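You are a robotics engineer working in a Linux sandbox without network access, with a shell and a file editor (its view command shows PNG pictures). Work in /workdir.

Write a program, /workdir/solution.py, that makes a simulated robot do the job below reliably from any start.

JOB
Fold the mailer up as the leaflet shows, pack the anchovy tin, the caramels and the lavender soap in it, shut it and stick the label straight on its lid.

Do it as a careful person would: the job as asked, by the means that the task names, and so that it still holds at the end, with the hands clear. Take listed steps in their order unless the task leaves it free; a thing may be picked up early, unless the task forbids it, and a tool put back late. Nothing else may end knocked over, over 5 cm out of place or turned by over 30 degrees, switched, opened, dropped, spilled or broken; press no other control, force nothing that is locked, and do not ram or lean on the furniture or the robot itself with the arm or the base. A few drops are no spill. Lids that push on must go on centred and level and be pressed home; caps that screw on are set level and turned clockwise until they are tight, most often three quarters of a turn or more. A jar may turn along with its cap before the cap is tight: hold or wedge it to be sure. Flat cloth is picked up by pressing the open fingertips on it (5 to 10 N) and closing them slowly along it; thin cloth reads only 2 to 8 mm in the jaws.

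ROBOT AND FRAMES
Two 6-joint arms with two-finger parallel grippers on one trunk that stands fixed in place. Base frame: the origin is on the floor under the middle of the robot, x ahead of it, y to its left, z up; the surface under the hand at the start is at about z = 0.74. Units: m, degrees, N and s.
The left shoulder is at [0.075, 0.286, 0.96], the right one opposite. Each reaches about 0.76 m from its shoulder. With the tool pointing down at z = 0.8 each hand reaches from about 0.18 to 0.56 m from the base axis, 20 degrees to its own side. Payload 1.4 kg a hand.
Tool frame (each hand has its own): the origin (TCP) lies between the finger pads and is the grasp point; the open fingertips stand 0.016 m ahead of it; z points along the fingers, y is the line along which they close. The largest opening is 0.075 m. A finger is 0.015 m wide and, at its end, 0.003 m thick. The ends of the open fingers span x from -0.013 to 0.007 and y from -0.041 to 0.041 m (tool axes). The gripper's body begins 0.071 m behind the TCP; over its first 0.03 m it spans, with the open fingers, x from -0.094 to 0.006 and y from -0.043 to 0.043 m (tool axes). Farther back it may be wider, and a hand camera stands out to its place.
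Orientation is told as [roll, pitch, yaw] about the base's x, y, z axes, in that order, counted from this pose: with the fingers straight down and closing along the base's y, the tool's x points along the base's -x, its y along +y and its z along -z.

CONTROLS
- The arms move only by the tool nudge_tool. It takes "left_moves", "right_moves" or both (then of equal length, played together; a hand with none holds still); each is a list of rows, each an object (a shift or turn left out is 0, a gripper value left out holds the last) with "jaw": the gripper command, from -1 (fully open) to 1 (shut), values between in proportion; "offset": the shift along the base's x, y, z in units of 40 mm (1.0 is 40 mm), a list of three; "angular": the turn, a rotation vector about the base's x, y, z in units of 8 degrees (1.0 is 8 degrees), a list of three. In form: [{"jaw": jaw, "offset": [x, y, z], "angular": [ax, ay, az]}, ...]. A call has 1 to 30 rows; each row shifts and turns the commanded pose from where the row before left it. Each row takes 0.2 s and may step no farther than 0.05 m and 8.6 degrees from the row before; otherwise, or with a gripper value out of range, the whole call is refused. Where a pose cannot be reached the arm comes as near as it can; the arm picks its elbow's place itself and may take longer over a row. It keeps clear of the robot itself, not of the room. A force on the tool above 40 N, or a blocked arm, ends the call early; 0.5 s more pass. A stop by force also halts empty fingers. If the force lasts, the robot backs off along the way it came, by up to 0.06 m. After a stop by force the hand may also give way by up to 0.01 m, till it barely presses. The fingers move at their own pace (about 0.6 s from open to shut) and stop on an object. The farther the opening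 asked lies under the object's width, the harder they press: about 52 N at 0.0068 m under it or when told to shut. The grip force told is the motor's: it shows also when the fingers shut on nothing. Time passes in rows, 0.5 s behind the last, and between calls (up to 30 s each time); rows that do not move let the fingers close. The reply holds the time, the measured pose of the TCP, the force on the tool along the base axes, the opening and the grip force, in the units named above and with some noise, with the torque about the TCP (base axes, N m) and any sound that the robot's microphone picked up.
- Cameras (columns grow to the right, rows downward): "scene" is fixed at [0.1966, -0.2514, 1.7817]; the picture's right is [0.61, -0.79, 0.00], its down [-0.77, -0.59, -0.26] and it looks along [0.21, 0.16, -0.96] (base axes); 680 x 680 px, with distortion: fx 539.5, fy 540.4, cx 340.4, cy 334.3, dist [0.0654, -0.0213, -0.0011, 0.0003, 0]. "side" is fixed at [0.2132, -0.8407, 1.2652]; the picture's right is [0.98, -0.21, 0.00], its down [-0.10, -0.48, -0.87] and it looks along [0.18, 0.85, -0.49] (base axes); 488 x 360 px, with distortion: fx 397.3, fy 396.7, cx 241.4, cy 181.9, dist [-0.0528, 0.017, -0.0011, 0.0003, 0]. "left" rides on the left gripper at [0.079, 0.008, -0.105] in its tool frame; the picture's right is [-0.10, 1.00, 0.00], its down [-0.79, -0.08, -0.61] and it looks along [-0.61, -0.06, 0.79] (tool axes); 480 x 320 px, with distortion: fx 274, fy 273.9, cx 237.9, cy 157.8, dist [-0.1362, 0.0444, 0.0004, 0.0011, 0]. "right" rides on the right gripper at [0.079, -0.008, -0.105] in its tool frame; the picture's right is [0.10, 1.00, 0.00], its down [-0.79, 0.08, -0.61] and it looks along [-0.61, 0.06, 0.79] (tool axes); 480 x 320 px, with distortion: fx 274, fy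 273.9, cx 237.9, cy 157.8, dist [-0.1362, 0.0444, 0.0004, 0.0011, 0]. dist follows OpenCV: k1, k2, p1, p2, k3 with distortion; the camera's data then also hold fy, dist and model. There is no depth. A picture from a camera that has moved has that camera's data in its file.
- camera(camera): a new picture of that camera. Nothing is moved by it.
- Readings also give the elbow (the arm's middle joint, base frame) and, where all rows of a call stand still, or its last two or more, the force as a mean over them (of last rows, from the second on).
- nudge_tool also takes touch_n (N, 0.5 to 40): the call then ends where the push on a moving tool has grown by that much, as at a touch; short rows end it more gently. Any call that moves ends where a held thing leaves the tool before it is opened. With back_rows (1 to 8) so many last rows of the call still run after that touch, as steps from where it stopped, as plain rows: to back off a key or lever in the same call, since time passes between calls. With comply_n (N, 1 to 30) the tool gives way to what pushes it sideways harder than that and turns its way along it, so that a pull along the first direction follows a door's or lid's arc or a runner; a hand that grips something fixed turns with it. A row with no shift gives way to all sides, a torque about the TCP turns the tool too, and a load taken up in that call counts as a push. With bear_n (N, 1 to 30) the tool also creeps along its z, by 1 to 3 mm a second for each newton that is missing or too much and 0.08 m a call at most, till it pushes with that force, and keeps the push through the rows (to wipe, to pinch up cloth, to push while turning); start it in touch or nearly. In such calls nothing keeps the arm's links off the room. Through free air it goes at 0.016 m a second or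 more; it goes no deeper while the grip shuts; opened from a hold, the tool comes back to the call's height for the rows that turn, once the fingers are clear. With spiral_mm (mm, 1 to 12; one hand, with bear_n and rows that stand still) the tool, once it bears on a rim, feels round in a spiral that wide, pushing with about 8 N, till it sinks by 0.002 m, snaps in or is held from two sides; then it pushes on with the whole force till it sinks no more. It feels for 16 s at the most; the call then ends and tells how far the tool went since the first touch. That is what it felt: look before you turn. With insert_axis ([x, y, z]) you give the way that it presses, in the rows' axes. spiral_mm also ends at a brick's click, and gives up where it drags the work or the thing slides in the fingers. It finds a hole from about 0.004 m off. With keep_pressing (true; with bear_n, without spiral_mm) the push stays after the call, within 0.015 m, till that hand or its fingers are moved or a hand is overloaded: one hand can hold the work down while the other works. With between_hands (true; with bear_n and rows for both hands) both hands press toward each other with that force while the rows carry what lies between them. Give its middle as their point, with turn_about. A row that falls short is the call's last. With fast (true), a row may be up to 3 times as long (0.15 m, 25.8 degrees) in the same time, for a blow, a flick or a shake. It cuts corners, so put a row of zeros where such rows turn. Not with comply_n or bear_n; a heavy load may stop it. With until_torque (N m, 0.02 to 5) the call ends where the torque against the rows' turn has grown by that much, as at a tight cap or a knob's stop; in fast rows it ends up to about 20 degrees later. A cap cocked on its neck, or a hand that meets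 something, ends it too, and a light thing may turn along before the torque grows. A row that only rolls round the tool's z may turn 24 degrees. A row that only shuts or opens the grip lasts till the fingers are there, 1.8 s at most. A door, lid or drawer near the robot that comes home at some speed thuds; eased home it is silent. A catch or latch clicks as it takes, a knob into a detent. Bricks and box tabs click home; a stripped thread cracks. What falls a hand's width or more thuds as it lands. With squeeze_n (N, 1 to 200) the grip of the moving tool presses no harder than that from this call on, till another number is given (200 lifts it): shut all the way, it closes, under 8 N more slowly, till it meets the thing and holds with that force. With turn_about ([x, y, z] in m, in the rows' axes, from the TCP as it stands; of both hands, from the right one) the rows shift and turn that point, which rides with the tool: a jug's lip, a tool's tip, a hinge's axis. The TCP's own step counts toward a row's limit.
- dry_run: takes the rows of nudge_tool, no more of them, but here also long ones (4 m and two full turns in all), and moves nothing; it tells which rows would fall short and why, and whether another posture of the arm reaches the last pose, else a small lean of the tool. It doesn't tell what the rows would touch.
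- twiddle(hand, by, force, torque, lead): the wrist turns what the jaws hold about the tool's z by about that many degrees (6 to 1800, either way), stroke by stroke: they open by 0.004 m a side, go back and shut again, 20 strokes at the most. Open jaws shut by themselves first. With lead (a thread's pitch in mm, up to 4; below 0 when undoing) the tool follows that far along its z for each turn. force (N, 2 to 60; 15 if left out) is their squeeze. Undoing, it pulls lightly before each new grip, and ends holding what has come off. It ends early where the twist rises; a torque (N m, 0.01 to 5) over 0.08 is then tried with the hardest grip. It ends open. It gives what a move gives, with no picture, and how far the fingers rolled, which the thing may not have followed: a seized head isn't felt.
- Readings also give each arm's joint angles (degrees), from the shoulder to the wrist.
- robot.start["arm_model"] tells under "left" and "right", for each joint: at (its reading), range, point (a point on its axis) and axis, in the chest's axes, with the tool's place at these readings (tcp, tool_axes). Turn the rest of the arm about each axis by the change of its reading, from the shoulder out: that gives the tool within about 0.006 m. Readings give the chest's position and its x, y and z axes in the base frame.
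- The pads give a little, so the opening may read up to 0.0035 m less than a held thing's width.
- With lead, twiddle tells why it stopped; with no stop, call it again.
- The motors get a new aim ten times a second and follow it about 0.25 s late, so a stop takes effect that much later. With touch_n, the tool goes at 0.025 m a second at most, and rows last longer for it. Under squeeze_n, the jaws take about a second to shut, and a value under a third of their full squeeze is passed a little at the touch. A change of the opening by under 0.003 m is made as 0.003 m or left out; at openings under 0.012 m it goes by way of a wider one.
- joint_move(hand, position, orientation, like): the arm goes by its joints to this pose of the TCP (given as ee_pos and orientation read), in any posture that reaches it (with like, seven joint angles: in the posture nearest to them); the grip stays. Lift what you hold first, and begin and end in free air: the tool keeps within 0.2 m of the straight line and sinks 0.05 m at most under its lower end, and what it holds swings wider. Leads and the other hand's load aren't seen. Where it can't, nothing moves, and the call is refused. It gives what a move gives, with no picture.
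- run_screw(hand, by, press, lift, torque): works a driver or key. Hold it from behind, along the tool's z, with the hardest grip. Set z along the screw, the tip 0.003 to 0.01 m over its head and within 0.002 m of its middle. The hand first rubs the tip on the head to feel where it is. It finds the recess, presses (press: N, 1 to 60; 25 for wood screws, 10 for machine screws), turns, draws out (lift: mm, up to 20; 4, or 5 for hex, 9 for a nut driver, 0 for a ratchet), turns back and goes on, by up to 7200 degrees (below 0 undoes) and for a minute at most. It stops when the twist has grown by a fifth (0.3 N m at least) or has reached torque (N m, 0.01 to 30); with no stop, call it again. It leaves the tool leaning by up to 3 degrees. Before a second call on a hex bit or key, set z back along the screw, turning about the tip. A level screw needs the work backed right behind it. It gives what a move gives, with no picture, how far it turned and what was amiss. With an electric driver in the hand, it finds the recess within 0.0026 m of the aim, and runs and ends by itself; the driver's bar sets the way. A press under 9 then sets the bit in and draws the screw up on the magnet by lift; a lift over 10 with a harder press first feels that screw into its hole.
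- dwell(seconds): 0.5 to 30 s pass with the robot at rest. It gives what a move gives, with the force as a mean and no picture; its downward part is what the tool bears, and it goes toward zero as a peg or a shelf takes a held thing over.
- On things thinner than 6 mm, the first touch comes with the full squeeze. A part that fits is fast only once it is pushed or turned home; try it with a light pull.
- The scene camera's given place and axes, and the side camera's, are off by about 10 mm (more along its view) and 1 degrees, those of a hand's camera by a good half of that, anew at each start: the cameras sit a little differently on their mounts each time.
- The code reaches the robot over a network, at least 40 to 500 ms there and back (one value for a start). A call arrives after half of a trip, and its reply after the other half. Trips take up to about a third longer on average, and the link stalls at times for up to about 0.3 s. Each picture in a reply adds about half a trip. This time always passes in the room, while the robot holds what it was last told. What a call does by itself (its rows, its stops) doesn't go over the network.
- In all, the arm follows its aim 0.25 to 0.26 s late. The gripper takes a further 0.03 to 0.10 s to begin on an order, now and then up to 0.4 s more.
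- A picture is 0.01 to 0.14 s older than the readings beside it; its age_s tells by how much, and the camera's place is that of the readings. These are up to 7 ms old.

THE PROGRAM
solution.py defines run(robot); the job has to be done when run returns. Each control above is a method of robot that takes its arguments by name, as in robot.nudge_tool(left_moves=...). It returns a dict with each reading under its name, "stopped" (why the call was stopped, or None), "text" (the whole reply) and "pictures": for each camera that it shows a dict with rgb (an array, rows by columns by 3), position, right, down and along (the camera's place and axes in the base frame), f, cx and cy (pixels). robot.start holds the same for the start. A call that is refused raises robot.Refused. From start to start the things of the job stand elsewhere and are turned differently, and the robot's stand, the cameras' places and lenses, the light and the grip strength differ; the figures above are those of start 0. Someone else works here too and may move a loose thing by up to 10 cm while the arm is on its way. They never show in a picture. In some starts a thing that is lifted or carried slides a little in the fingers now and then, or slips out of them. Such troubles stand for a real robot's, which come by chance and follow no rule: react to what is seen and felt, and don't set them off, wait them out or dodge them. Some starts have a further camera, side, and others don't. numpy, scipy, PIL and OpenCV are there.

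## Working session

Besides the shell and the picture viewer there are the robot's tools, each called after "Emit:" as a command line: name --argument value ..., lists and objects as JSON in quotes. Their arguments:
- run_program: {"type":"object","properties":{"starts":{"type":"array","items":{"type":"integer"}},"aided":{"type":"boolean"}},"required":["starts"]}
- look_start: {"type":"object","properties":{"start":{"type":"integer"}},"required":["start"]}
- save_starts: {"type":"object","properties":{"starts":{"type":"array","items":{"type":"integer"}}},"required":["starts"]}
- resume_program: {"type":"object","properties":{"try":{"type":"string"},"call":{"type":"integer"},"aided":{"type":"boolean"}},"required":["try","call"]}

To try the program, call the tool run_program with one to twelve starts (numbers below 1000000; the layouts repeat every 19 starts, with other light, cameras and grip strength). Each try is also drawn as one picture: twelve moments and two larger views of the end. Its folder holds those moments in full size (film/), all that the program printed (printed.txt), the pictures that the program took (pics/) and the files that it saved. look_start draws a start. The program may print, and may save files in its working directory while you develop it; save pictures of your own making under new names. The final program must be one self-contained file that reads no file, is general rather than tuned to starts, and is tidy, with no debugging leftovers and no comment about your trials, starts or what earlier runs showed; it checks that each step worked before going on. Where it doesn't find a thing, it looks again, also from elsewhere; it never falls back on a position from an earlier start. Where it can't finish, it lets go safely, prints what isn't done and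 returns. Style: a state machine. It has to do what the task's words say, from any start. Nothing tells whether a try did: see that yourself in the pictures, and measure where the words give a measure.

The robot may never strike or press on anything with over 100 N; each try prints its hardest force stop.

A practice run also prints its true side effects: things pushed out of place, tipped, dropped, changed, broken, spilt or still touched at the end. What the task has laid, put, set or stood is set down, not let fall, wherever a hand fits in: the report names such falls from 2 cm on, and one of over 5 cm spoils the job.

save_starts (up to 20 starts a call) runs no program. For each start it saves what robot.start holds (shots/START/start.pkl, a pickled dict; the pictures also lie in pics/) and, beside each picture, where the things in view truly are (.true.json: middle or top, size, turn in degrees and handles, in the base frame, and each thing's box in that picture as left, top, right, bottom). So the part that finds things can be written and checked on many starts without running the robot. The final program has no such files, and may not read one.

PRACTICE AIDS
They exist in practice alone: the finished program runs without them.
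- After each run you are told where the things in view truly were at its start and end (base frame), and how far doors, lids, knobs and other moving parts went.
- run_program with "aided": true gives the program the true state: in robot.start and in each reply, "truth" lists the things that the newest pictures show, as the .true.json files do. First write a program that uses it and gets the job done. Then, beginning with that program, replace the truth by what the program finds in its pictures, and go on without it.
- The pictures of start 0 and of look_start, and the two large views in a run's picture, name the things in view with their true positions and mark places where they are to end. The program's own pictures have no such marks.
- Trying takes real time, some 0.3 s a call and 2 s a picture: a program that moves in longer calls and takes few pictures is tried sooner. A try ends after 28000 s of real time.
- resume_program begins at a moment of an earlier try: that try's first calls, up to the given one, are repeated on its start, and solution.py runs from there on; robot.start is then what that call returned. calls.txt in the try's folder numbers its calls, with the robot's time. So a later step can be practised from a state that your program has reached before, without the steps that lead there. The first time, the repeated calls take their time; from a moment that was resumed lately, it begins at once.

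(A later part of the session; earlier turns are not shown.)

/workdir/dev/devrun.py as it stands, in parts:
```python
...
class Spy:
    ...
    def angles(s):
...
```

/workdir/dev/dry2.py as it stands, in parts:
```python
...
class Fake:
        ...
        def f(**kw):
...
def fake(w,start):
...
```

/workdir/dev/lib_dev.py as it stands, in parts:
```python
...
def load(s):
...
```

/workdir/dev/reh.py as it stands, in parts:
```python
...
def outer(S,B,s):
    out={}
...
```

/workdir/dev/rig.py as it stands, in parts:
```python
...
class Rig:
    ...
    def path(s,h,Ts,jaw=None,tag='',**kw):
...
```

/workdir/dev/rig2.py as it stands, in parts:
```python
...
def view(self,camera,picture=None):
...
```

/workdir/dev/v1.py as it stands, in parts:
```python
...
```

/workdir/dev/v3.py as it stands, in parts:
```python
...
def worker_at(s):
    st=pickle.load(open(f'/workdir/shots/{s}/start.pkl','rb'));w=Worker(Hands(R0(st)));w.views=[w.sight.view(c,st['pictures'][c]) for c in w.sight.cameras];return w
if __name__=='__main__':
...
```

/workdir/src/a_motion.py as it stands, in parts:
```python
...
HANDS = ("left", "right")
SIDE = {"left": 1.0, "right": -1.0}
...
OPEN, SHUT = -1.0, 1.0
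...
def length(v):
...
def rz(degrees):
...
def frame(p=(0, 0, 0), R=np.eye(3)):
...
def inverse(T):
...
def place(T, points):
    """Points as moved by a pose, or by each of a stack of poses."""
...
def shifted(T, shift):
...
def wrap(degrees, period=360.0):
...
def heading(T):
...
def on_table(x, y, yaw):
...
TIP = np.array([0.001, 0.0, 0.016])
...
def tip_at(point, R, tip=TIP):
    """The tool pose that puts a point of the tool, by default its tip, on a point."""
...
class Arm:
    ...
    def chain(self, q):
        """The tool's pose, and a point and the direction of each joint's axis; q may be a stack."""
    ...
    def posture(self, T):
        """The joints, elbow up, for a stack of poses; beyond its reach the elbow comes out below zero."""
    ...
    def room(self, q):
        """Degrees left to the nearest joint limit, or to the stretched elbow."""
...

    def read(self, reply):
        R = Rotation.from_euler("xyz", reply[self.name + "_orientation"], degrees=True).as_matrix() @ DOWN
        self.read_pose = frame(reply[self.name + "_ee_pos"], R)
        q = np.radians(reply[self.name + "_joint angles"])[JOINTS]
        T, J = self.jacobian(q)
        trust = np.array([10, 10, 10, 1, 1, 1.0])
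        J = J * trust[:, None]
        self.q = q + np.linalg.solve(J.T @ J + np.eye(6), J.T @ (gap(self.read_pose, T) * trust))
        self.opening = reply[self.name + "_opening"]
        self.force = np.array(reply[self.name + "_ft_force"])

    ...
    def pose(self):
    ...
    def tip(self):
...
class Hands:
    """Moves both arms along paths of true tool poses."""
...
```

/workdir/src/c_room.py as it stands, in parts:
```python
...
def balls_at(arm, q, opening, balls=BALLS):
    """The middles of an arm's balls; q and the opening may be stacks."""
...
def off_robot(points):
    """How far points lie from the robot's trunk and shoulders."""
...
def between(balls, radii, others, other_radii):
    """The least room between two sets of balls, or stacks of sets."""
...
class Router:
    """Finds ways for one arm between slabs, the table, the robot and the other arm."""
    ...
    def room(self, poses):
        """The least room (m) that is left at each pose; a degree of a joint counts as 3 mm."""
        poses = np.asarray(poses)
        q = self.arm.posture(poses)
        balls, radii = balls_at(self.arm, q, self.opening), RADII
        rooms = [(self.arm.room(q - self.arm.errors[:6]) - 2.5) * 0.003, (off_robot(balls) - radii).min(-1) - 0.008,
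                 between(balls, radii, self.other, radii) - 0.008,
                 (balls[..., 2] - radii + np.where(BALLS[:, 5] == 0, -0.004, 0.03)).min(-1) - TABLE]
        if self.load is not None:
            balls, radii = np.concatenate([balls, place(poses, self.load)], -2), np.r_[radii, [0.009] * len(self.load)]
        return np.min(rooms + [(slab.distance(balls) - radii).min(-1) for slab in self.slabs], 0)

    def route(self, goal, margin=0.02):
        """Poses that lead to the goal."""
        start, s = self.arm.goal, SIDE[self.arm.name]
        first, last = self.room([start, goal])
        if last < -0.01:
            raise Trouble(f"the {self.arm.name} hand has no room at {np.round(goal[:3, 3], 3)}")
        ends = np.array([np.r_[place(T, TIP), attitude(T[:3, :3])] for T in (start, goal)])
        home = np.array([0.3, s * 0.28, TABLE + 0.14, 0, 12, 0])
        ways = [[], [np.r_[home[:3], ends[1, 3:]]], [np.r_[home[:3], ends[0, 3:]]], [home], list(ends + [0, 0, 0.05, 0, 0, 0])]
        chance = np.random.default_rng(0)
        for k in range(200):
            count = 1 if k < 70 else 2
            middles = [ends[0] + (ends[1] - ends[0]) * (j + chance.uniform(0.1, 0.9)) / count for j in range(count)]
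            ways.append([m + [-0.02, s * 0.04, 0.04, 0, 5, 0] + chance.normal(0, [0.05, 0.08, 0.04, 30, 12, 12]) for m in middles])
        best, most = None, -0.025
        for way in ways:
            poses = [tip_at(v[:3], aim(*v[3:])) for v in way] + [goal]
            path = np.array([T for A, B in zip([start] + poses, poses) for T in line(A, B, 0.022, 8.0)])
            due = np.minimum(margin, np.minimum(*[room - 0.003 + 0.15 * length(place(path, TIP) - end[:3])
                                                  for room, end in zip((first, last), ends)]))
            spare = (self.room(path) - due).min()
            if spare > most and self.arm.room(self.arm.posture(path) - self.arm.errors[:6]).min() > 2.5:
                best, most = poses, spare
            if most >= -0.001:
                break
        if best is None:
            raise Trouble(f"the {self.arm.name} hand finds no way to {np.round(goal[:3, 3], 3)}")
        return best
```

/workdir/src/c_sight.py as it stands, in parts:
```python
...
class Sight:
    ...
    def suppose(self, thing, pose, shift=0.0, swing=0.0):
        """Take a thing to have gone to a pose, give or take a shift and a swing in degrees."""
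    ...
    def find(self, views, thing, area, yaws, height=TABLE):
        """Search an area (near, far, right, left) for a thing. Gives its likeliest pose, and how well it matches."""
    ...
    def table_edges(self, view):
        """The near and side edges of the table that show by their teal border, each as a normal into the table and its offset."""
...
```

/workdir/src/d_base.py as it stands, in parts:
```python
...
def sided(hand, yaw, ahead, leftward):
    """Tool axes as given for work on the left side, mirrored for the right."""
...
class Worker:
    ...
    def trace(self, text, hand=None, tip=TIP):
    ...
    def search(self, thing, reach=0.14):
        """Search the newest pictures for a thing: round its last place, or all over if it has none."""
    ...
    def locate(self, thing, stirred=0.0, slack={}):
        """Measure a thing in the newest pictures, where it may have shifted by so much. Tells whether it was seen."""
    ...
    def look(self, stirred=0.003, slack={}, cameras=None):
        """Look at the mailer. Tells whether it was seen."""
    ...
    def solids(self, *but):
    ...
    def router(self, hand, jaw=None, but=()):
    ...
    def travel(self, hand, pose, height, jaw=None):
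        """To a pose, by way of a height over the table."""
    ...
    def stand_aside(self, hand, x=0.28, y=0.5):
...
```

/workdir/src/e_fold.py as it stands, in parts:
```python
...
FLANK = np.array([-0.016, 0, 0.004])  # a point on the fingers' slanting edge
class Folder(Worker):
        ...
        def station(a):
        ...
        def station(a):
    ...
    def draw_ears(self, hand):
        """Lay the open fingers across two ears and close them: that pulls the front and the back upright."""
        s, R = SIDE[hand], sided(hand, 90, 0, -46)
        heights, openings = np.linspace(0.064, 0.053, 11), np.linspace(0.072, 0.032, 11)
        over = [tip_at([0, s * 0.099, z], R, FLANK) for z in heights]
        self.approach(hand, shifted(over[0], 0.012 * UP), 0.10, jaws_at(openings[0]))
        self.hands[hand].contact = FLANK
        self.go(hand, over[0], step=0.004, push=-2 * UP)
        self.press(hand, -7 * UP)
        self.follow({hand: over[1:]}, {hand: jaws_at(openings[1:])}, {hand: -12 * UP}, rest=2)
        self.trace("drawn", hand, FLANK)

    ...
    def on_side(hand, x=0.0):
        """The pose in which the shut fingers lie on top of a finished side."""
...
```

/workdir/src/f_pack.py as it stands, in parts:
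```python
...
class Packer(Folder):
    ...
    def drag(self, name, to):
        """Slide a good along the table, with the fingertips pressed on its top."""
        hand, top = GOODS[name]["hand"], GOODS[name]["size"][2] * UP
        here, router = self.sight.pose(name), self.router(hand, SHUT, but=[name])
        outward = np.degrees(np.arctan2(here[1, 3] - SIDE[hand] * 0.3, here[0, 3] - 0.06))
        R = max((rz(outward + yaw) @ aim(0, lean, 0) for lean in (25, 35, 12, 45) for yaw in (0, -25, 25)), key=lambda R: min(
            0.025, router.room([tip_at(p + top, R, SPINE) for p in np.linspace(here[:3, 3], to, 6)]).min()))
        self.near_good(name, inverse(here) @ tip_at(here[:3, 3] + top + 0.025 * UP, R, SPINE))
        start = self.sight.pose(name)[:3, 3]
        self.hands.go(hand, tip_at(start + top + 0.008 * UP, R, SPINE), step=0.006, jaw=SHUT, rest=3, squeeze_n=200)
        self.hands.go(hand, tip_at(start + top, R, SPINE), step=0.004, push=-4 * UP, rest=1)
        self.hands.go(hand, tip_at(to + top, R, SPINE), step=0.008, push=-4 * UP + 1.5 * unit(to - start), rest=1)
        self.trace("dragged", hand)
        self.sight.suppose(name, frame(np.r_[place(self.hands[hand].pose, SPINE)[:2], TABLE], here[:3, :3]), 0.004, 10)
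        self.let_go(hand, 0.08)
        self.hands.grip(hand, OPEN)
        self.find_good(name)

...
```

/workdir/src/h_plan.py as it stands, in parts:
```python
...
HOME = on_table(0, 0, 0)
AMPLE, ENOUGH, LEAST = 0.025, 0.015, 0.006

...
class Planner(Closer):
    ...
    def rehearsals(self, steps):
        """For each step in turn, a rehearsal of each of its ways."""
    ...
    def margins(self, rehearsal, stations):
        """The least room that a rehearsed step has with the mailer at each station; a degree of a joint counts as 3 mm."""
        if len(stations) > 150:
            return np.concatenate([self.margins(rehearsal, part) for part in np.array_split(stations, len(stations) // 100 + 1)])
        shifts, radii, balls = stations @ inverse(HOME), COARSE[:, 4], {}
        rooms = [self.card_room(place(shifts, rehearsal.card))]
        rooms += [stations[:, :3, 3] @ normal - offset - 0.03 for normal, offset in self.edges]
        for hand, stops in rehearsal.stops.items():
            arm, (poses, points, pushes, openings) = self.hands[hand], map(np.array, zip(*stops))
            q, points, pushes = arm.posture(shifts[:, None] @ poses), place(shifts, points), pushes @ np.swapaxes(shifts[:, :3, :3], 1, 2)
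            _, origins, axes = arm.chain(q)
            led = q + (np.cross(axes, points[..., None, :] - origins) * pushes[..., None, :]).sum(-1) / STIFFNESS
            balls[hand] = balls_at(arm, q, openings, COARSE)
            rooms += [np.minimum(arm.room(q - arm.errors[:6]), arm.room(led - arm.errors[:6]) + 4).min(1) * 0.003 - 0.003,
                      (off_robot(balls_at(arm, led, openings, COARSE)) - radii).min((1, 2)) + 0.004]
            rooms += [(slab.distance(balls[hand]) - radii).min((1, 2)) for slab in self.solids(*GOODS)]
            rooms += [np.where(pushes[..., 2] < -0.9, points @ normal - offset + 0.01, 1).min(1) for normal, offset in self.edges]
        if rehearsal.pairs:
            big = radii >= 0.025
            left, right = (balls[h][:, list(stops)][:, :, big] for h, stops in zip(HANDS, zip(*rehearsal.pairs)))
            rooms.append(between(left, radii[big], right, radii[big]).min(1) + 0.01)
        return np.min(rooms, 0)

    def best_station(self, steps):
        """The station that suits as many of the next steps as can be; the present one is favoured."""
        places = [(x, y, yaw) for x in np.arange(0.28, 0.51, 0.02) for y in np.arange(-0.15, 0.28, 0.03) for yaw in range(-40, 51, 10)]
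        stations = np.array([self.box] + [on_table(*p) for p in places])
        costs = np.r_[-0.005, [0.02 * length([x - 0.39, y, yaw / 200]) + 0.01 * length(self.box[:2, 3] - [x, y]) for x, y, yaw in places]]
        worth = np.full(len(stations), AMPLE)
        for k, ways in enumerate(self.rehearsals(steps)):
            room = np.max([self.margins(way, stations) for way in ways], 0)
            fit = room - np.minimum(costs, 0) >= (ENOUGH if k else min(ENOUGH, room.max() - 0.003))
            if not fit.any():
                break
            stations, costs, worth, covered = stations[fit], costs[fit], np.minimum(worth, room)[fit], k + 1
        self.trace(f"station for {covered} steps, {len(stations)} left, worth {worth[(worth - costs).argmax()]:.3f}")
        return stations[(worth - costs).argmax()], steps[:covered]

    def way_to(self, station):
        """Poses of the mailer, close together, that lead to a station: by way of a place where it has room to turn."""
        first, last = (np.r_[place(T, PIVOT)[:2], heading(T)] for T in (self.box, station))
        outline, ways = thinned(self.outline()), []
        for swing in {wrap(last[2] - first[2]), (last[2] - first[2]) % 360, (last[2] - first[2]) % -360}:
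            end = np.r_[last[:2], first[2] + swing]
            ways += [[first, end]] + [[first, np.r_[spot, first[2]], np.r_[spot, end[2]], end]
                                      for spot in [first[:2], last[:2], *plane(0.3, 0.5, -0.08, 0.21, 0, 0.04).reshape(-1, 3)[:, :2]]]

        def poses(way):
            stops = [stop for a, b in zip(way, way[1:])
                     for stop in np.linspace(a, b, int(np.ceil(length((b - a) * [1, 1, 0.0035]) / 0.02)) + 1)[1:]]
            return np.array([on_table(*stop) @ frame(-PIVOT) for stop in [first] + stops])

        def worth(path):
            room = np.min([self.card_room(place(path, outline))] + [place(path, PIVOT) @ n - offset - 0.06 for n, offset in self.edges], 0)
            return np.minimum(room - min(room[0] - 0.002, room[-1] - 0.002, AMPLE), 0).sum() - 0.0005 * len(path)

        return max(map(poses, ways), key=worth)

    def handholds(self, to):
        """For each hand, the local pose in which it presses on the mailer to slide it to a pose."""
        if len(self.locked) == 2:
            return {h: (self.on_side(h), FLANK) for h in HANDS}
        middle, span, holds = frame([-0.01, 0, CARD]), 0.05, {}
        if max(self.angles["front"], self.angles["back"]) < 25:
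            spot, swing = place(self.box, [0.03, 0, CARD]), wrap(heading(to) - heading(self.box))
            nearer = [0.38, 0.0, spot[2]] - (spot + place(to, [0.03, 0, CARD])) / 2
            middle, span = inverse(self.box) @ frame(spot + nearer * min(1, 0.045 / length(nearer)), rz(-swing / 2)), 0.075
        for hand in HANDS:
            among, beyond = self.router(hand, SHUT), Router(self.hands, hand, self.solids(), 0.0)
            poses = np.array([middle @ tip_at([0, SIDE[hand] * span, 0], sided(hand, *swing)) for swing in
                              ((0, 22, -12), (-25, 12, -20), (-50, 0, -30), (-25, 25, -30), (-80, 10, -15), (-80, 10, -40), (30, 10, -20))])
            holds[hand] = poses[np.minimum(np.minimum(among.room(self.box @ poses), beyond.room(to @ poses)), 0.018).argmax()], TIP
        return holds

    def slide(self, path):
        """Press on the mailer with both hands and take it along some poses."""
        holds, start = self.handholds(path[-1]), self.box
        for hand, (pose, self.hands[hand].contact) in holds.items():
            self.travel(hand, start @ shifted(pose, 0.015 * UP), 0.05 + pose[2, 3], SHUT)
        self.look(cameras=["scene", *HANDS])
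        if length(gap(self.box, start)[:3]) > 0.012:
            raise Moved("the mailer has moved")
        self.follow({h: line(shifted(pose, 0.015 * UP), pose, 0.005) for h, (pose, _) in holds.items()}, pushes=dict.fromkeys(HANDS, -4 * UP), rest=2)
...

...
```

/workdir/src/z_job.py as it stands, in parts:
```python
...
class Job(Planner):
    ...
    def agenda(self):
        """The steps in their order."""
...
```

```bash
cd /workdir/dev; cat v3.py; cat lay.py | head -12; cat > mk19.py <<'EOF'
from devrun import *
from sol import *
out={}
for s in range(19):
    st=pickle.load(open(f'/workdir/shots/{s}/start.pkl','rb'))
    w=Job(Hands(types.SimpleNamespace(start=st)))
    w.views=[w.sight.view(c,st['pictures'][c]) for c in w.sight.cameras]
    ok=[w.locate(t,0.004) for t in ['mailer','feeder',*GOODS]]
    w.edges=w.sight.table_edges(w.views[0]);L=w.search('leaflet')
    if L is not None: w.sight.suppose('leaflet',L)
    print(s,all(ok),[(round(heading(frame(R=np.c_[n,n,n]))),round(o,2)) for n,o in w.edges],None if L is None else (L[:2,3]*1e3,round(heading(L))),round(w.sight.find(w.views,'leaflet',AREAS['leaflet'],YAWS['leaflet'])[1],2))
    w.views=[];w.hands.robot=None;out[s]=w
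pickle.dump(out,open('w19.pkl','wb'))
EOF
python mk19.py
```

```text
from v1 import *
def worker_at(s):
    st=pickle.load(open(f'/workdir/shots/{s}/start.pkl','rb'));w=Worker(Hands(R0(st)));w.views=[w.sight.view(c,st['pictures'][c]) for c in w.sight.cameras];return w
if __name__=='__main__':
  log=[];Worker.trace=lambda s,t,*a:log.append(t.split()[0][0]+' '+' '.join(t.split()[-2 if t[0]=='l' else -1:]))
  for s in range(19):
    w=worker_at(s);t=things(s);t0=time.time();o=[]
    for n in ['mailer','feeder',*GOODS]:
        log.clear();ok=w.locate(n);x=t['label' if n=='feeder' else n];c,y=x['centre'][:2],x['yaw']+90*(n in('mailer','feeder'))
        if ok: P=w.sight.pose(n);o.append('%s (%.0f %.0f %.0f)'%(n[:4],*(P[:2,3]-c)*1e3,wrap(heading(P)-y,180 if n in GOODS else 360)))
        else: o.append(n[:4]+' --')
        o[-1]+=' '+','.join(log)+' |'
    print(s,*o,'%.0fs'%(time.time()-t0),flush=True)
from devrun import *
from sol import *
import json,cv2
def things(s):
    t={}
    for fn in glob.glob(f'/workdir/shots/{s}/pics/*.true.json'):
        for x in json.load(open(fn))['things']: t[x['name']]=x
    return t
if __name__=='__main__':
    ims=[];k=240
    for s in range(19):
        t=things(s);im=np.full((250,340,3),255,np.uint8);px=lambda P:np.int32(np.c_[170-P[:,1]*k,262-P[:,0]*k])
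0 True [(0, np.float64(0.21)), (90, np.float64(-0.68)), (-90, np.float64(-0.67))] (array([734.,  14.]), -1) 0.65
1 True [(0, np.float64(0.17)), (-90, np.float64(-0.82))] (array([653., 176.]), 10) 0.65
2 True [(0, np.float64(0.21)), (-90, np.float64(-0.78))] (array([713.,  32.]), 4) 0.38
3 True [(-1, np.float64(0.16)), (89, np.float64(-0.72))] (array([659., -49.]), -5) 0.58
4 True [(90, np.float64(-0.63))] (array([608., -25.]), 9) 0.65
5 True [(0, np.float64(0.21)), (90, np.float64(-0.73)), (-90, np.float64(-0.63))] (array([ 683., -136.]), 0) 0.58
6 True [(0, np.float64(0.32)), (90, np.float64(-0.51)), (-90, np.float64(-0.84))] (array([815., 230.]), -5) 0.45
7 True [(0, np.float64(0.22)), (-90, np.float64(-0.76))] (array([689., 122.]), 4) 0.48
8 True [(0, np.float64(0.26)), (90, np.float64(-0.58))] (array([764.,  41.]), 4) 0.58
9 True [(0, np.float64(0.26)), (-90, np.float64(-0.62))] (array([785., -22.]), 1) 0.46
10 True [(0, np.float64(0.26)), (-90, np.float64(-0.82))] (array([746., 242.]), 11) 0.46
11 True [(0, np.float64(0.21)), (90, np.float64(-0.57)), (-90, np.float64(-0.79))] (array([686., 104.]), -6) 0.51
12 True [(0, np.float64(0.26)), (-90, np.float64(-0.73))] (array([776.,  98.]), -2) 0.58
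13 True [(0, np.float64(0.21)), (90, np.float64(-0.58)), (-90, np.float64(-0.78))] (array([716., 110.]), 0) 0.51
14 True [(0, np.float64(0.21)), (90, np.float64(-0.63)), (-92, np.float64(-0.74))] (array([725.,  71.]), 1) 0.63
15 True [(0, np.float64(0.26)), (90, np.float64(-0.72)), (-90, np.float64(-0.64))] (array([758.,  11.]), 4) 0.64
16 True [(0, np.float64(0.26)), (90, np.float64(-0.57)), (-90, np.float64(-0.78))] (array([731.,  62.]), -4) 0.59
17 True [(0, np.float64(0.21)), (90, np.float64(-0.72)), (-90, np.float64(-0.63))] (array([ 701., -157.]), 6) 0.62
18 True [(0, np.float64(0.21)), (90, np.float64(-0.62)), (-90, np.float64(-0.73))] (array([728., 173.]), -1) 0.55
```

```bash
cd /workdir/dev; python - <<'EOF'
s=open('dry2.py').read()
s=s[:s.index("if __name__")]+'''def layout(s):
    w=pickle.load(open('/workdir/dev/w19.pkl','rb'))[s];st=pickle.load(open(f'/workdir/shots/{s}/start.pkl','rb'));w.hands.robot=Fake(w,st)
    for k,v in Job(w.hands).__dict__.items(): w.__dict__.setdefault(k,v)
    fake(w,st);w.trace=lambda *a,**k:None
    for h in sorted(HANDS, key=lambda h: -SIDE[h] * w.hands[h].tip[1]): w.stand_aside(h)
    return w
if __name__=='__main__':
  for s in map(int,sys.argv[1:]):
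    w=layout(s);t0=time.time();state='choosing';print(f'L{s}',w.box[:2,3]*1e3,round(heading(w.box)),end=': ')
    def tr(t,*a,**k):
        k=t.split()[0]
        if k=='rooms': print('(%s)'%' '.join('%.0f'%float(x) for x in t[7:-1].split()),end='')
        if k=='==': print(w.step.moves.split('_')[-1]+str(w.way[0])[0],end=' ')
        if k in('station','to','clearing','dragged','gripped'): print('<%s>'%t.replace('station for','').replace('clearing','clr'),end=' ')
    w.trace=tr
    try:
        while state!='finishing': state=getattr(w,state)()
    except Trouble as e: print('TROUBLE',e,[f.name for f in traceback.extract_tb(e.__traceback__)][2:-3],end=' ')
    print('%d calls %.0fs'%(w.hands.robot.n,time.time()-t0),flush=True)
'''
open('dry2.py','w').write(s)
EOF
export OMP_NUM_THREADS=1 OPENBLAS_NUM_THREADS=1; (python dry2.py 0 1 2 3 4 5 6 7 8 9 > /tmp/a.txt 2>&1 &  python dry2.py 10 11 12 13 14 15 16 17 18 > /tmp/b.txt 2>&1; wait); cat /tmp/a.txt /tmp/b.txt
```

```text
L0 [417.2 -56.7] 1: (3 3)< 17 steps, 3 left, worth 0.025> <to [380.  90.] 0 in 9> <clr anchovy tin> <dragged> <clr caramels> <dragged> (25 25)wallsr (25 25)backl (25 20)frontr (25 25)backl (25)earr (25)earl (25)earr (25)earl (25)sider (25)sider (25)sidel (25)sidel (25)packa <gripped 0.0> (25)packc <gripped 0.0> (25)packl <gripped 0.0> (25)wingr (25)wingl (-48)< 3 steps, 56 left, worth 0.025> <to [380.  30.] -10 in 5> (25)tuck1 (25)lid1 (25)label- 679 calls 15s
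L1 [276.9 174.4] -14: (-49 -56)< 2 steps, 1 left, worth 0.012> <to [340. 180.] 30 in 10> <clr anchovy tin> <dragged> (12 -459)wallsr (23 -481)backl (-5 -32)< 2 steps, 1 left, worth 0.021> <to [360. 240.] 0 in 7> (21 -12)frontr (-186 21)backr (-52)< 2 steps, 2 left, worth 0.020> <to [400. 180.] 10 in 5> (20)earr (20)earl (-291)< 2 steps, 22 left, worth 0.025> <to [320. -30.] -10 in 17> <clr lavender soap> <dragged> why {} [[ 35.6  14.5 102.7  48.1  83.3  11.4]]
why {'other': -20} [[ 52.9  58.5  52.7  51.2  85.9 -36.4]]
TROUBLE the right hand has no room at [0.4 0.1 0.8] ['arrange', 'slide'] 298 calls 11s
L2 [342.1 135.5] 36: (-2 -419)< 6 steps, 7 left, worth 0.025> <to [380.  30.] 0 in 11> <clr anchovy tin> <dragged> (25 25)wallsr (25 -19)backl (25 25)frontr (25 3)backl (25)earr (25)earl (-33)< 4 steps, 1 left, worth 0.018> <to [340. 150.] 10 in 8> why {} [[ 11.5  -1.5 120.4  50.3  77.9 -12.4]]
why {'other': -23} [[ 43.5  27.5 107.1  27.8  86.1 -35.9]]
TROUBLE the right hand has no room at [ 0.4 -0.   0.8] ['arrange', 'slide'] 259 calls 9s
L3 [393.  -42.7] 148: (-387 -833)< 5 steps, 10 left, worth 0.025> <to [380. 180.] 20 in 27> <clr anchovy tin> <dragged> <clr caramels> why {} [[ 13.4   1.7 117.2  49.9  78.3 -10.4]]
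why {'robot': -33} [[ 17.3 -26.5 157.4  24.1  90.    0. ]]
TROUBLE the left hand has no room at [0.2 0.2 0.8] ['arrange', 'clear', 'clear_away', 'drag', 'near_good'] 16 calls 7s
L4 [266.7  39.7] -9: (-49 -38)< 2 steps, 5 left, worth 0.000> <to [340. 210.] 30 in 20> <clr anchovy tin> why {'joint': 16} [[-37.   13.1  88.6  78.3  90.  -37. ]]
why {'robot': -15} [[-49.   -2.6 144.6  26.9  94.8  23.2]]
TROUBLE the left hand has no room at [0.2 0.5 0.8] ['arrange', 'clear', 'clear_away', 'drag', 'near_good'] 5 calls 5s
L5 [388.5 -56.9] -12: (-53 0)< 18 steps, 3 left, worth 0.015> <to [380.   0.] 0 in 5> <clr anchovy tin> <dragged> (15 15)<clr caramels> <dragged> wallsr (25 25)backl (25 25)frontr (25 25)backl (25)earr (25)earl (25)earr (25)earl (25)sider (25)sider (25)sidel (25)sidel (25)packa <gripped 0.0> (25)packc <gripped 0.0> (25)packl <gripped 0.0> (25)wingr (25)wingl (25)tuck1 (14)lid1 TROUBLE the right hand can't reach [0.4 0.  1. ] ['shut_lid', 'approach', 'travel'] 602 calls 11s
L6 [476.1 120.2] 6: (-16 -449)< 3 steps, 5 left, worth 0.023> <to [460.  90.] 10 in 3> (23 -370)wallsr (25 -340)backl (25 25)frontr (-8 -280)< 17 steps, 1 left, worth 0.017> <to [380.   0.] 0 in 8> (25 25)backl (25)earr (25)earl (19)<clr lavender soap> <dragged> earr (25)earl (25)sider (25)sider (25)sidel (25)sidel (25)packa <gripped 0.0> (25)packc <dragged> <gripped 0.0> (25)packl <gripped 0.0> (25)wingr (25)wingl (25)tuck1 (17)lid1 (25)label- 679 calls 11s
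L7 [387.6  73.1] -3: (-4 -4)< 5 steps, 4 left, worth 0.022> <to [360. 180.] 20 in 9> <clr anchovy tin> <dragged> <clr caramels> <dragged> (22 -326)wallsr (25 -246)backl (25 -16)frontr (25 -187)backl (25)earr (-32)< 1 steps, 296 left, worth 0.025> <to [380.  90.] -10 in 9> why {} [[ 39.8   7.7 110.9  46.2  84.4  15.5]]
why {'other': -23, 'slab7': 30} [[ 54.9  50.8  67.2  45.2  83.5 -44.2]]
TROUBLE the right hand has no room at [0.4 0.1 0.8] ['arrange', 'slide'] 237 calls 9s
L8 [407.5  66.6] -28: (-214 10)< 6 steps, 8 left, worth 0.025> <to [400. 150.] 10 in 10> (25 -244)wallsr (25 -91)backl (25 10)frontr (25 -10)backl (25)earr (25)earl (-244)< 4 steps, 1 left, worth 0.018> <to [340. 150.] 10 in 5> <clr anchovy tin> <dragged> why {} [[ 31.4  11.2 106.8  47.8  82.3   7.3]]
why {'other': -23} [[ 50.8  51.5  65.8  45.2  85.3 -38.4]]
TROUBLE the right hand has no room at [0.4 0.1 0.8] ['arrange', 'slide'] 259 calls 9s
L9 [387.6  44.5] -26: (-131 25)< 17 steps, 1 left, worth 0.016> <to [400.  90.] 0 in 7> <clr anchovy tin> <dragged> <clr caramels> <dragged> (16 15)wallsr (25 -19)backl (25 25)frontr (25 4)backl (25)earr (25)earl (25)earr (21)earl (25)sider (25)sider (25)sidel (25)sidel (25)packa <gripped 0.0> (25)packc <gripped 0.0> (25)packl <gripped 0.0> (25)wingr (16)wingl (-107)< 3 steps, 59 left, worth 0.025> <to [380.  30.] -10 in 5> (25)tuck1 (25)lid1 (25)label- 669 calls 14s
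L10 [382.6 159. ] 3: (-0 -104)< 3 steps, 4 left, worth 0.024> <to [400. 150.] 10 in 3> (24 -243)wallsr (25 -90)backl (25 10)frontr (-8 -9)< 17 steps, 1 left, worth 0.016> <to [380.   0.] 0 in 12> <clr lavender soap> <dragged> (25 12)backl (25)earr (25)earl (25)earr (25)earl (25)sider (25)sider (25)sidel (25)sidel (25)packa <gripped 0.0> (25)packc <gripped 0.0> (25)packl <gripped 0.0> (25)wingr (25)wingl (25)tuck1 (16)lid1 (25)label- 670 calls 14s
L11 [367.9 108.4] 52: (-2 -742)< 6 steps, 1 left, worth 0.016> <to [380. 180.] 10 in 9> <clr caramels> <dragged> (16 -247)wallsr (25 -21)backl (25 -17)frontr (25 25)backl (24)earr (18)earl (-210)< 12 steps, 1 left, worth 0.018> <to [360.  90.] 0 in 7> why {} [[ 37.6  11.1 107.   47.   83.9  13.4]]
why {'other': -20} [[ 54.7  54.8  59.9  47.7  86.4 -34.7]]
TROUBLE the right hand has no room at [0.4 0.1 0.8] ['arrange', 'slide'] 259 calls 9s
L12 [380.   52.3] -15: (0 19)< 18 steps, 1 left, worth 0.019> <to [400.  30.] 0 in 4> (25 25)wallsr (25 -19)backl (25 25)frontr (25 3)backl (25)earr (25)earl (19)earr (25)earl (25)sider (25)sider (25)sidel (25)sidel (25)packa <gripped 0.0> (25)packc <gripped 0.0> (25)packl <gripped 0.0> (25)wingr (25)wingl (25)tuck1 (-125)< 2 steps, 112 left, worth 0.025> <to [380. -30.] 0 in 5> (25)lid1 (25)label- 647 calls 12s
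L13 [409.5  95.7] 126: (-521 -1147)< 6 steps, 5 left, worth 0.025> <to [380. 120.] 0 in 29> <clr anchovy tin> <dragged> (25 11)wallsr (25 -19)backl (25 4)frontr (25 3)backl (25)earr (25)earl (-20)< 3 steps, 19 left, worth 0.025> <to [360. -30.] 0 in 9> <clr lavender soap> <dragged> why {} [[ 28.5   4.4 114.5  47.3  81.6   4.5]]
why {'other': -20} [[ 52.   42.2  82.6  37.2  88.7 -27.8]]
TROUBLE the right hand has no room at [0.4 0.1 0.8] ['arrange', 'slide'] 300 calls 10s
L14 [398.1  75.4] -17: (-24 25)< 16 steps, 1 left, worth 0.020> <to [380. 120.] 0 in 6> <clr anchovy tin> <dragged> <clr caramels> <dragged> (25 11)wallsr (25 9)backl (25 4)frontr (25 18)backl (25)earr (25)earl (25)earr (25)earl (25)sider (20)sider (25)sidel (20)sidel (25)packa <gripped 0.0> (25)packc <gripped 0.0> (25)packl <gripped 0.0> (25)wingr (14)wingl (-113)< 3 steps, 57 left, worth 0.025> <to [380.  30.] -10 in 7> (25)tuck1 (25)lid1 (25)label- 669 calls 13s
L15 [460.5  16.9] -96: (-1003 -247)< 18 steps, 1 left, worth 0.022> <to [400.  30.] 0 in 19> <clr caramels> <dragged> (22 22)wallsr (25 5)backl (25 25)frontr (25 17)backl (25)earr (25)earl (23)earr (25)earl (25)sider (25)sider (25)sidel (25)sidel (25)packa <gripped 0.0> (25)packc <gripped 0.0> (25)packl <gripped 0.0> (25)wingr (25)wingl (25)tuck1 (-125)< 2 steps, 107 left, worth 0.025> <to [380. -30.] 0 in 5> (25)lid1 (25)label- 678 calls 11s
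L16 [413.7 114.9] 67: (-101 -1088)< 6 steps, 11 left, worth 0.025> <to [400. 150.] 10 in 11> (25 -244)wallsr (25 -91)backl (25 10)frontr (25 -10)backl (25)earr (25)earl (-244)< 11 steps, 1 left, worth 0.015> <to [360. 120.] 0 in 5> why {} [[ 31.4  11.2 106.8  47.8  82.3   7.3]]
why {'other': -23} [[ 50.8  51.5  65.8  45.2  85.3 -38.4]]
TROUBLE the right hand has no room at [0.4 0.1 0.8] ['arrange', 'slide'] 248 calls 7s
L17 [383.7 -45.1] 37: (23 -238)< 6 steps, 7 left, worth 0.025> <to [400. 150.] 10 in 15> <clr anchovy tin> <dragged> <clr caramels> <dragged> (25 -243)wallsr (25 -90)backl (25 10)frontr (25 -9)backl (25)earr (25)earl (-243)< 14 steps, 3 left, worth 0.018> <to [360.  30.] 0 in 8> why {} [[ 31.4  11.2 106.8  47.8  82.3   7.3]]
why {'other': -23} [[ 50.8  51.5  65.8  45.2  85.3 -38.4]]
TROUBLE the right hand has no room at [0.4 0.1 0.8] ['arrange', 'slide'] 280 calls 10s
L18 [396.7 132.3] -10: (9 17)< 6 steps, 7 left, worth 0.025> <to [380. 120.] 0 in 3> <clr caramels> <gripped 0.0> (25 11)wallsr (25 25)backl (25 4)frontr (10 25)backr (25)earr (25)earl (8)earr (25)earl (14)sider (20)sider (25)sidel (20)sidel (25)packa <gripped 0.0> (25)packc <gripped 0.0> (25)packl <dragged> <gripped 0.0> (25)wingr (15)wingl (-114)< 3 steps, 34 left, worth 0.025> <to [380.  30.] -10 in 7> (25)tuck1 (25)lid1 (25)label- why {} [[ 11.5  -1.5 120.4  50.3  77.9 -12.4]]
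why {'joint': 9, 'robot': -26} [[ 30.7 -16.9 169.6 -13.4 115.8 -77.6]]
TROUBLE the right hand has no room at [ 0.3 -0.3  0.9] ['stick_label', 'peel_label'] 634 calls 12s
```

```bash
cd /workdir/dev; cat > reg.py <<'EOF'
from dry2 import *
def parts(w,reh,B):
    sh=B@inverse(HOME);o={};balls={};r=COARSE[:,4]
    for h,stops in reh.stops.items():
        a=w.hands[h];P,pt,pu,op=map(np.array,zip(*stops));q=a.posture(sh@P);_,og,ax=a.chain(q);pt=place(sh,pt);pu=pu@sh[:3,:3].T
        led=q+(np.cross(ax,pt[:,None]-og)*pu[:,None]).sum(-1)/STIFFNESS
        for nm,qq,add in (('',q,0),('led',led,4)):
            m=np.degrees(np.minimum(qq-a.limits[:,0],a.limits[:,1]-qq));m[:,2]=np.minimum(m[:,2],np.degrees(qq[:,2])-28);k,j=np.unravel_index(m.argmin(),m.shape)
            o[f'{h[0]}{nm}J{j}={np.degrees(qq[k,j]):.0f}@{k}/{len(q)}']=(m.min()+add)*3-3
        d=off_robot(balls_at(a,led,op,COARSE))-r;k,j=np.unravel_index(d.argmin(),d.shape);o[f'{h[0]}body{COARSE[j,0]:.0f}r{r[j]*1e3:.0f}@{k}/{len(q)}']=d.min()*1e3+4;balls[h]=balls_at(a,q,op,COARSE)
    if reh.pairs:
        big=r>=0.025;l,g=(balls[h][list(s)][:,big] for h,s in zip(HANDS,zip(*reh.pairs)));o['hands']=between(l,r[big],g,r[big]).min()*1e3+10
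    return min(o,key=o.get)
def region(w,reh,c=(0.38,0,0),thr=0.012):
    s=''
    for ax,(st,n) in enumerate(((0.01,15),(0.01,25),(3,20))):
        for sg in(-1,1):
            P=np.array(c,float)+np.outer(np.arange(n+1)*st*sg,np.eye(3)[ax]);B=np.array([on_table(*p) for p in P]);m=w.margins(reh,B);bad=np.flatnonzero(m<thr)
            k=bad[0] if len(bad) else n;s+=' %s%.0f %s'%('xyw'[ax] if sg<0 else '..',P[max(k-1,0),ax]*(100 if ax<2 else 1),parts(w,reh,B[k]) if len(bad) else '')
        s+=' |'
    return s
def free_worker():
    w=layout(5);w.edges=[]
    for t in('feeder','leaflet'): del w.sight.heights[t]
    for a in w.hands.arms.values(): a.errors=a.errors*0
    return w
if __name__=='__main__':
    w=free_worker();steps=w.agenda();print(np.degrees(w.hands['left'].limits).T)
    for st,ways in zip(steps,w.rehearsals(steps)):
        if 'left' in str(st.ways[0]) and len(st.ways)==1 and 'pack' not in st.name: continue
        print(st.name[:26],st.ways[0][0],region(w,ways[0]))
EOF
python reg.py
```

```text
[[-148.  -88.    2.  -88.    2. -118.]
 [ 173.  118.  175.   88.  178.  118.]]
crease the front and back  right  x36 rbody3r15@19/47 ..44 lJ2=18@6/17 | y-11 rbody1r47@19/47 ..19 rJ2=31@14/47 | w-15 lJ2=22@6/17 ..45 lbody3r25@12/17 |
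raise the back wall left  x30 rbody3r13@2/6 ..44 lJ2=11@0/13 | y-24  ..13 lJ2=24@0/13 | w-6 lJ2=31@0/13 ..39 lbody1r47@9/13 |
stand the front wall up right  x36 rbody3r15@0/15 ..52  | y-10 rbody1r47@0/15 ..22 rJ2=33@11/15 | w-18 rbody3r25@0/15 ..30 lbody3r25@2/6 |
stand the back wall up left  x30 rbody3r25@2/6 ..45 lJ2=22@0/16 | y-24  ..15 lJ2=27@0/16 | w-9 lJ2=12@0/16 ..24 rJ3=84@5/6 |
fold the right front ear i right  x37 rbody3r25@1/21 ..52  | y-24 lJ2=20@0/6 ..14 lJ5=-114@5/6 | w-12 rbody1r47@0/21 ..57  |
fold the right back ear in right  x27 lbody3r25@2/6 ..42 rJ2=24@0/21 | y-15 rJ3=85@0/21 ..20 rJ2=31@1/21 | w-21 rJ5=115@16/21 ..6 rJ2=27@0/21 |
raise the right side right  x34 rbody3r25@2/31 ..52  | y-24  ..21 rJ2=26@27/31 | w-15 rbody3r25@23/31 ..36 rJ2=27@22/31 |
roll the right side in right  x35 rbody3r25@7/20 ..52  | y-3 lJ5=114@0/7 ..13 rJ5=113@15/20 | w-9 rbody3r25@0/20 ..3 lJ5=115@0/7 |
pack the anchovy tin anchovy tin  x34 lbody3r25@0/2 ..52  | y-20 lJ2=26@1/2 ..24  | w-57  ..57 lJ5=114@0/2 |
pack the caramels caramels  x34 lbody3r25@0/2 ..50 lJ2=28@1/2 | y-9 lJ2=25@1/2 ..24  | w-57  ..45 lJ3=83@1/2 |
pack the lavender soap lavender soap  x34 rbody3r25@0/2 ..52  | y-24  ..15 rJ2=25@1/2 | w-57  ..57  |
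fold the right wing in right  x24 rbody1r47@17/23 ..43 rJ2=28@0/23 | y-12 lJ5=113@0/6 ..23 rJ2=31@1/23 | w-27 lJ3=84@5/6 ..6 rJ3=85@0/23 |
crease the tuck flap 105  x24 lbody3r15@2/6 ..41 rJ2=33@2/14 | y-12 lJ5=113@0/6 ..7 rJ2=29@2/14 | w-27 lJ3=84@5/6 ..9 rJ3=84@0/14 |
shut the lid 110  x30 rbody3r15@8/15 ..38 rJ2=22@0/15 | y-17 rbody1r47@8/15 ..0 rJ2=30@0/15 | w-57  ..0 rJ2=28@0/15 |
stick the label on -15  x35 rbody3r31@10/47 ..45 rJ2=25@11/47 | y-22 rbody1r47@10/47 ..8 rJ2=32@11/47 | w-21 rJ3=89@10/47 ..57  |
```

```bash
cd /workdir; cat > dev/ed.py <<'EOF'
def sub(p,a,b):
    p='/workdir/src/'+p;s=open(p).read();assert s.count(a)==1,(p,s.count(a),a);open(p,'w').write(s.replace(a,b))
def cut(p,a,b,new):
    """replace from the start of a up to the start of b"""
    p='/workdir/src/'+p;s=open(p).read();assert s.count(a)==1,(p,s.count(a),a);i=s.index(a);j=s.index(b,i+1) if b else len(s);open(p,'w').write(s[:i]+new+s[j:])
EOF
cd dev; python - <<'EOF'
from ed import *
sub('a_motion.py','''    def read(self, reply):''','''    def slack(self, q):
        """Room (m) to the end of the reach and to the joints' limits, where a degree counts as 3 mm."""
        return np.minimum((self.room(q - self.errors[:6]) - 2.5) * 0.003, 0.516 * (1 - np.cos((q[..., 2] - 0.24) / 2)) - 0.006)

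    def read(self, reply):''')
sub('c_room.py','''"""The least room (m) that is left at each pose; a degree of a joint counts as 3 mm."""''','''"""The least room (m) that is left at each pose."""''')
sub('c_room.py','''rooms = [(self.arm.room(q - self.arm.errors[:6]) - 2.5) * 0.003, (off''','''rooms = [self.arm.slack(q), (off''')
sub('c_room.py','''self.arm.room(self.arm.posture(path) - self.arm.errors[:6]).min() > 2.5''','''self.arm.slack(self.arm.posture(path)).min() > min(first, last, 0.002) - 0.002''')
sub('h_plan.py','''np.minimum(arm.room(q - arm.errors[:6]), arm.room(led - arm.errors[:6]) + 4).min(1) * 0.003 - 0.003,''','''np.minimum(arm.slack(q) + 0.004, (arm.room(led - arm.errors[:6]) + 6) * 0.003).min(1),''')
sub('h_plan.py','''at each station; a degree of a joint counts as 3 mm."""''','''at each station."""''')
sub('h_plan.py','AMPLE, ENOUGH, LEAST = 0.025, 0.015, 0.006','AMPLE, LEAST = 0.022, 0.006')
cut('h_plan.py','    def best_station','    def way_to','''    def best_station(self, steps):
        """Where to do the next steps, and which of them: a lack of room is weighed against sliding the mailer once more."""
        places = [(x, y, yaw) for x in np.arange(0.3, 0.49, 0.02) for y in np.arange(-0.09, 0.25, 0.03) for yaw in range(-24, 41, 8)]
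        stations = np.array([self.box] + [on_table(*p) for p in places])
        rooms = np.array([np.max([self.margins(way, stations) for way in ways], 0) for ways in self.rehearsals(steps)])
        lacks, ahead, stays = (np.maximum(AMPLE - rooms, 0) / 0.012) ** 2, np.zeros(len(stations)), 0
        for lack in lacks[::-1]:
            stays = 1 + stays * (ahead <= ahead.min() + 1)
            ahead = lack + np.minimum(ahead, ahead.min() + 1)
        far = length(stations[:, :2, 3] - self.box[:2, 3]) + abs(wrap(np.r_[0, np.array(places)[:, 2] - heading(self.box)])) / 400
        best = (ahead + 2 * far + (far > 0)).argmin()
        self.trace(f"station for {stays[best]} steps, worth {rooms[:stays[best], best].min() * 1e3:.0f}")
        return stations[best], steps[:stays[best]]

''')
cut('h_plan.py','    def handholds','    def slide','''    def handhold(self, hand, to):
        """The local pose in which a hand presses on the mailer to slide it to a pose, and the point of the tool that presses."""
        if hand in self.locked:
            return self.on_side(hand), FLANK
        spot = frame([-0.005, SIDE[hand] * (0.14 if self.angles[hand + " outer"] < 15 else 0.035), CARD])
        if max(self.angles["front"], self.angles["back"]) < 25:
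            middle, swing = place(self.box, [0.03, 0, CARD]), wrap(heading(to) - heading(self.box))
            nearer = [0.38, 0.0, middle[2]] - (middle + place(to, [0.03, 0, CARD])) / 2
            spot = inverse(self.box) @ frame(middle + nearer * min(1, 0.045 / length(nearer)), rz(-swing / 2)) @ frame(SIDE[hand] * 0.08 * LEFT)
        among, beyond = self.router(hand, SHUT), Router(self.hands, hand, self.solids(*GOODS), 0.0)
        beyond.other = place(to @ inverse(self.box), beyond.other)
        poses = np.array([spot @ tip_at([0, 0, 0], sided(hand, yaw, ahead, leftward))
                          for leftward in (-25, -38, -15) for ahead in (10, 25, -5) for yaw in (0, 30, -30, -60, 60, -90)])
        return poses[np.minimum(np.minimum(among.room(self.box @ poses), beyond.room(to @ poses)), 0.015).argmax()], TIP

''')
cut('h_plan.py','        holds, start = self.handholds','        self.look(cameras=["scene", *HANDS])','''        holds, start = {}, self.box
        for hand in sorted(HANDS, key=lambda h: -SIDE[h] * self.hands[h].tip[1]):
            pose, self.hands[hand].contact = holds[hand] = self.handhold(hand, path[-1])
            self.travel(hand, start @ shifted(pose, 0.015 * UP), 0.05 + pose[2, 3], SHUT)
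''')
sub('f_pack.py','for lean in (25, 35, 12, 45) for yaw in (0, -25, 25)), key','for lean in (25, 35, 12, 45, 0, -15) for yaw in (0, -25, 25, -70, 70)), key')
sub('e_fold.py','s, R = SIDE[hand], sided(hand, 90, 0, -46)','s, R = SIDE[hand], rz(-SIDE[hand] * 10) @ sided(hand, 90, 0, -46)')
EOF
cat > all19.sh <<'EOF'
export OMP_NUM_THREADS=1 OPENBLAS_NUM_THREADS=1; cd /workdir/dev; (python dry2.py 0 1 2 3 4 5 6 7 8 9 > /tmp/a.txt 2>&1 &  python dry2.py 10 11 12 13 14 15 16 17 18 > /tmp/b.txt 2>&1; wait); cat /tmp/a.txt /tmp/b.txt
EOF
python - <<'EOF'
s=open('/workdir/dev/dry2.py').read()
s=s.replace("""        if k=='rooms': print('(%s)'%' '.join('%.0f'%float(x) for x in t[7:-1].split()),end='')
        if k=='==': print(w.step.moves.split('_')[-1]+str(w.way[0])[0],end=' ')
        if k in('station','to','clearing','dragged','gripped'): print('<%s>'%t.replace('station for','').replace('clearing','clr'),end=' ')
""","""        if k=='rooms': w.rm=max(float(x) for x in t[7:-1].split())
        if k=='==': print(w.step.moves.split('_')[-1][0]+('%.0f'%w.rm if w.rm<15 else ''),end=' ')
        if k=='to': print('<%s>'%t[3:],end=' ')
        if k=='clearing': print('clr-'+t[9],end=' ')
        if k=='dragged': print('drag',end=' ')
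""")
open('/workdir/dev/dry2.py','w').write(s)
EOF
bash all19.sh
```

```text
L0 [417.2 -56.7] 1: <[380.  90.] 0 in 9> clr-a drag clr-c drag w b f b e e e e s s s s p p p w w <[360.  30.] -8 in 5> t l l 679 calls 20s
L1 [276.9 174.4] -14: <[340. 210.] 24 in 10> clr-a drag w7 b f13 b e <[340.   0.] -16 in 21> clr-l drag e e <[340. 180.] 0 in 11> e s <[380. 210.] 8 in 5> s s s p p <[360.  30.] -8 in 12> p w w t l l 789 calls 37s
L2 [342.1 135.5] 36: <[360. 150.] 24 in 4> clr-a drag w b f b e <[380. 150.] -8 in 7> e e <[380. -60.] 0 in 12> clr-l drag e s s s s p p p w w t l l 695 calls 30s
L3 [393.  -42.7] 148: <[380. -30.] 40 in 21> clr-a drag clr-c drag w b <[380.  30.] 0 in 9> f b e e e e s s s s p p p drag w w t <[380.  30.] -16 in 4> TROUBLE the right hand can't reach [ 0.4 -0.   0.8] ['arrange'] 670 calls 27s
L4 [266.7  39.7] -9: <[340. 210.] 32 in 21> clr-a drag clr-c drag w7 b <[380. 120.] 0 in 10> f b e e e e s s s s p p p drag w w11 <[380.  30.] -16 in 7> t l l 753 calls 26s
L5 [388.5 -56.9] -12: <[380.   0.] 0 in 5> clr-a drag clr-c drag w b f b e e e e s s s s p p p w w t l7 TROUBLE the right hand can't reach [0.4 0.  1. ] ['shut_lid', 'approach', 'travel'] 602 calls 19s
L6 [476.1 120.2] 6: <[460. 120.] 8 in 2> w <[380. -30.] 0 in 13> b f b e e clr-l drag e e s s s s p p drag p w w t l l 679 calls 28s
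L7 [387.6  73.1] -3: <[380. 150.] 8 in 6> clr-a drag clr-c drag w14 b f b e e <[320. 210.] 8 in 6> e12 e s <[360.  90.] 0 in 8> s s s p p p TROUBLE the right hand can't reach [ 0.6 -0.1  0.8] ['pack', 'pick', 'fetch', 'drag', 'near_good', 'travel'] 540 calls 30s
L8 [407.5  66.6] -28: <[400.  60.] 0 in 6> w b f b e e <[340. 120.] 0 in 6> e e s s9 s s10 p p p w <[360.  30.] -8 in 7> w t l l 661 calls 25s
L9 [387.6  44.5] -26: w b f <[380.  60.] 0 in 6> clr-a drag b e e e e s s s s p p drag p w w t12 <[360.  30.] -8 in 4> l l 667 calls 27s
L10 [382.6 159. ] 3: <[400. 150.] 8 in 3> w b f <[380. -60.] 0 in 15> clr-l drag b e e e e s s s s p p p w w t l l 680 calls 25s
L11 [367.9 108.4] 52: <[380. 120.] 40 in 4> clr-c drag w b <[380. 120.] 0 in 9> f b e e e15 e s s s s p p p w w12 <[360.  30.] -8 in 7> t l l 682 calls 27s
L12 [380.   52.3] -15: w b f clr-a drag b <[380. -30.] 0 in 6> e e e e s s s s p p p w w t l l 646 calls 24s
L13 [409.5  95.7] 126: <[400. 120.] 40 in 20> w b f6 <[380. -60.] 0 in 20> b e e e e s s s s p p p drag w w t l l 718 calls 25s
L14 [398.1  75.4] -17: w <[380. 120.] 0 in 6> clr-a drag b11 f b e e e e s s s s p p drag p w w14 <[360.  30.] -8 in 7> t l l 667 calls 28s
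L15 [460.5  16.9] -96: <[400.  30.] 0 in 19> clr-c drag w b f b e e e e s s s s p p p w w t10 <[380.   0.] -8 in 4> l l 678 calls 19s
L16 [413.7 114.9] 67: <[380. 120.] 24 in 9> w b f b e <[380. 150.] 0 in 6> e e e s s11 s s11 p drag p p9 w w7 <[380.  30.] -16 in 9> TROUBLE the right hand can't reach [ 0.4 -0.   0.8] ['arrange'] 603 calls 25s
L17 [383.7 -45.1] 37: w b <[380. -30.] 0 in 8> f b e e e e s s s s p p p w w t l l 645 calls 26s
L18 [396.7 132.3] -10: <[400. 120.] 0 in 3> clr-c w b f b e e e7 e7 s11 s s s p p p drag w <[400. 120.] 8 in 3> w <[380.  30.] -16 in 8> TROUBLE the right hand can't reach [ 0.4 -0.   0.8] ['arrange'] 605 calls 22s
```

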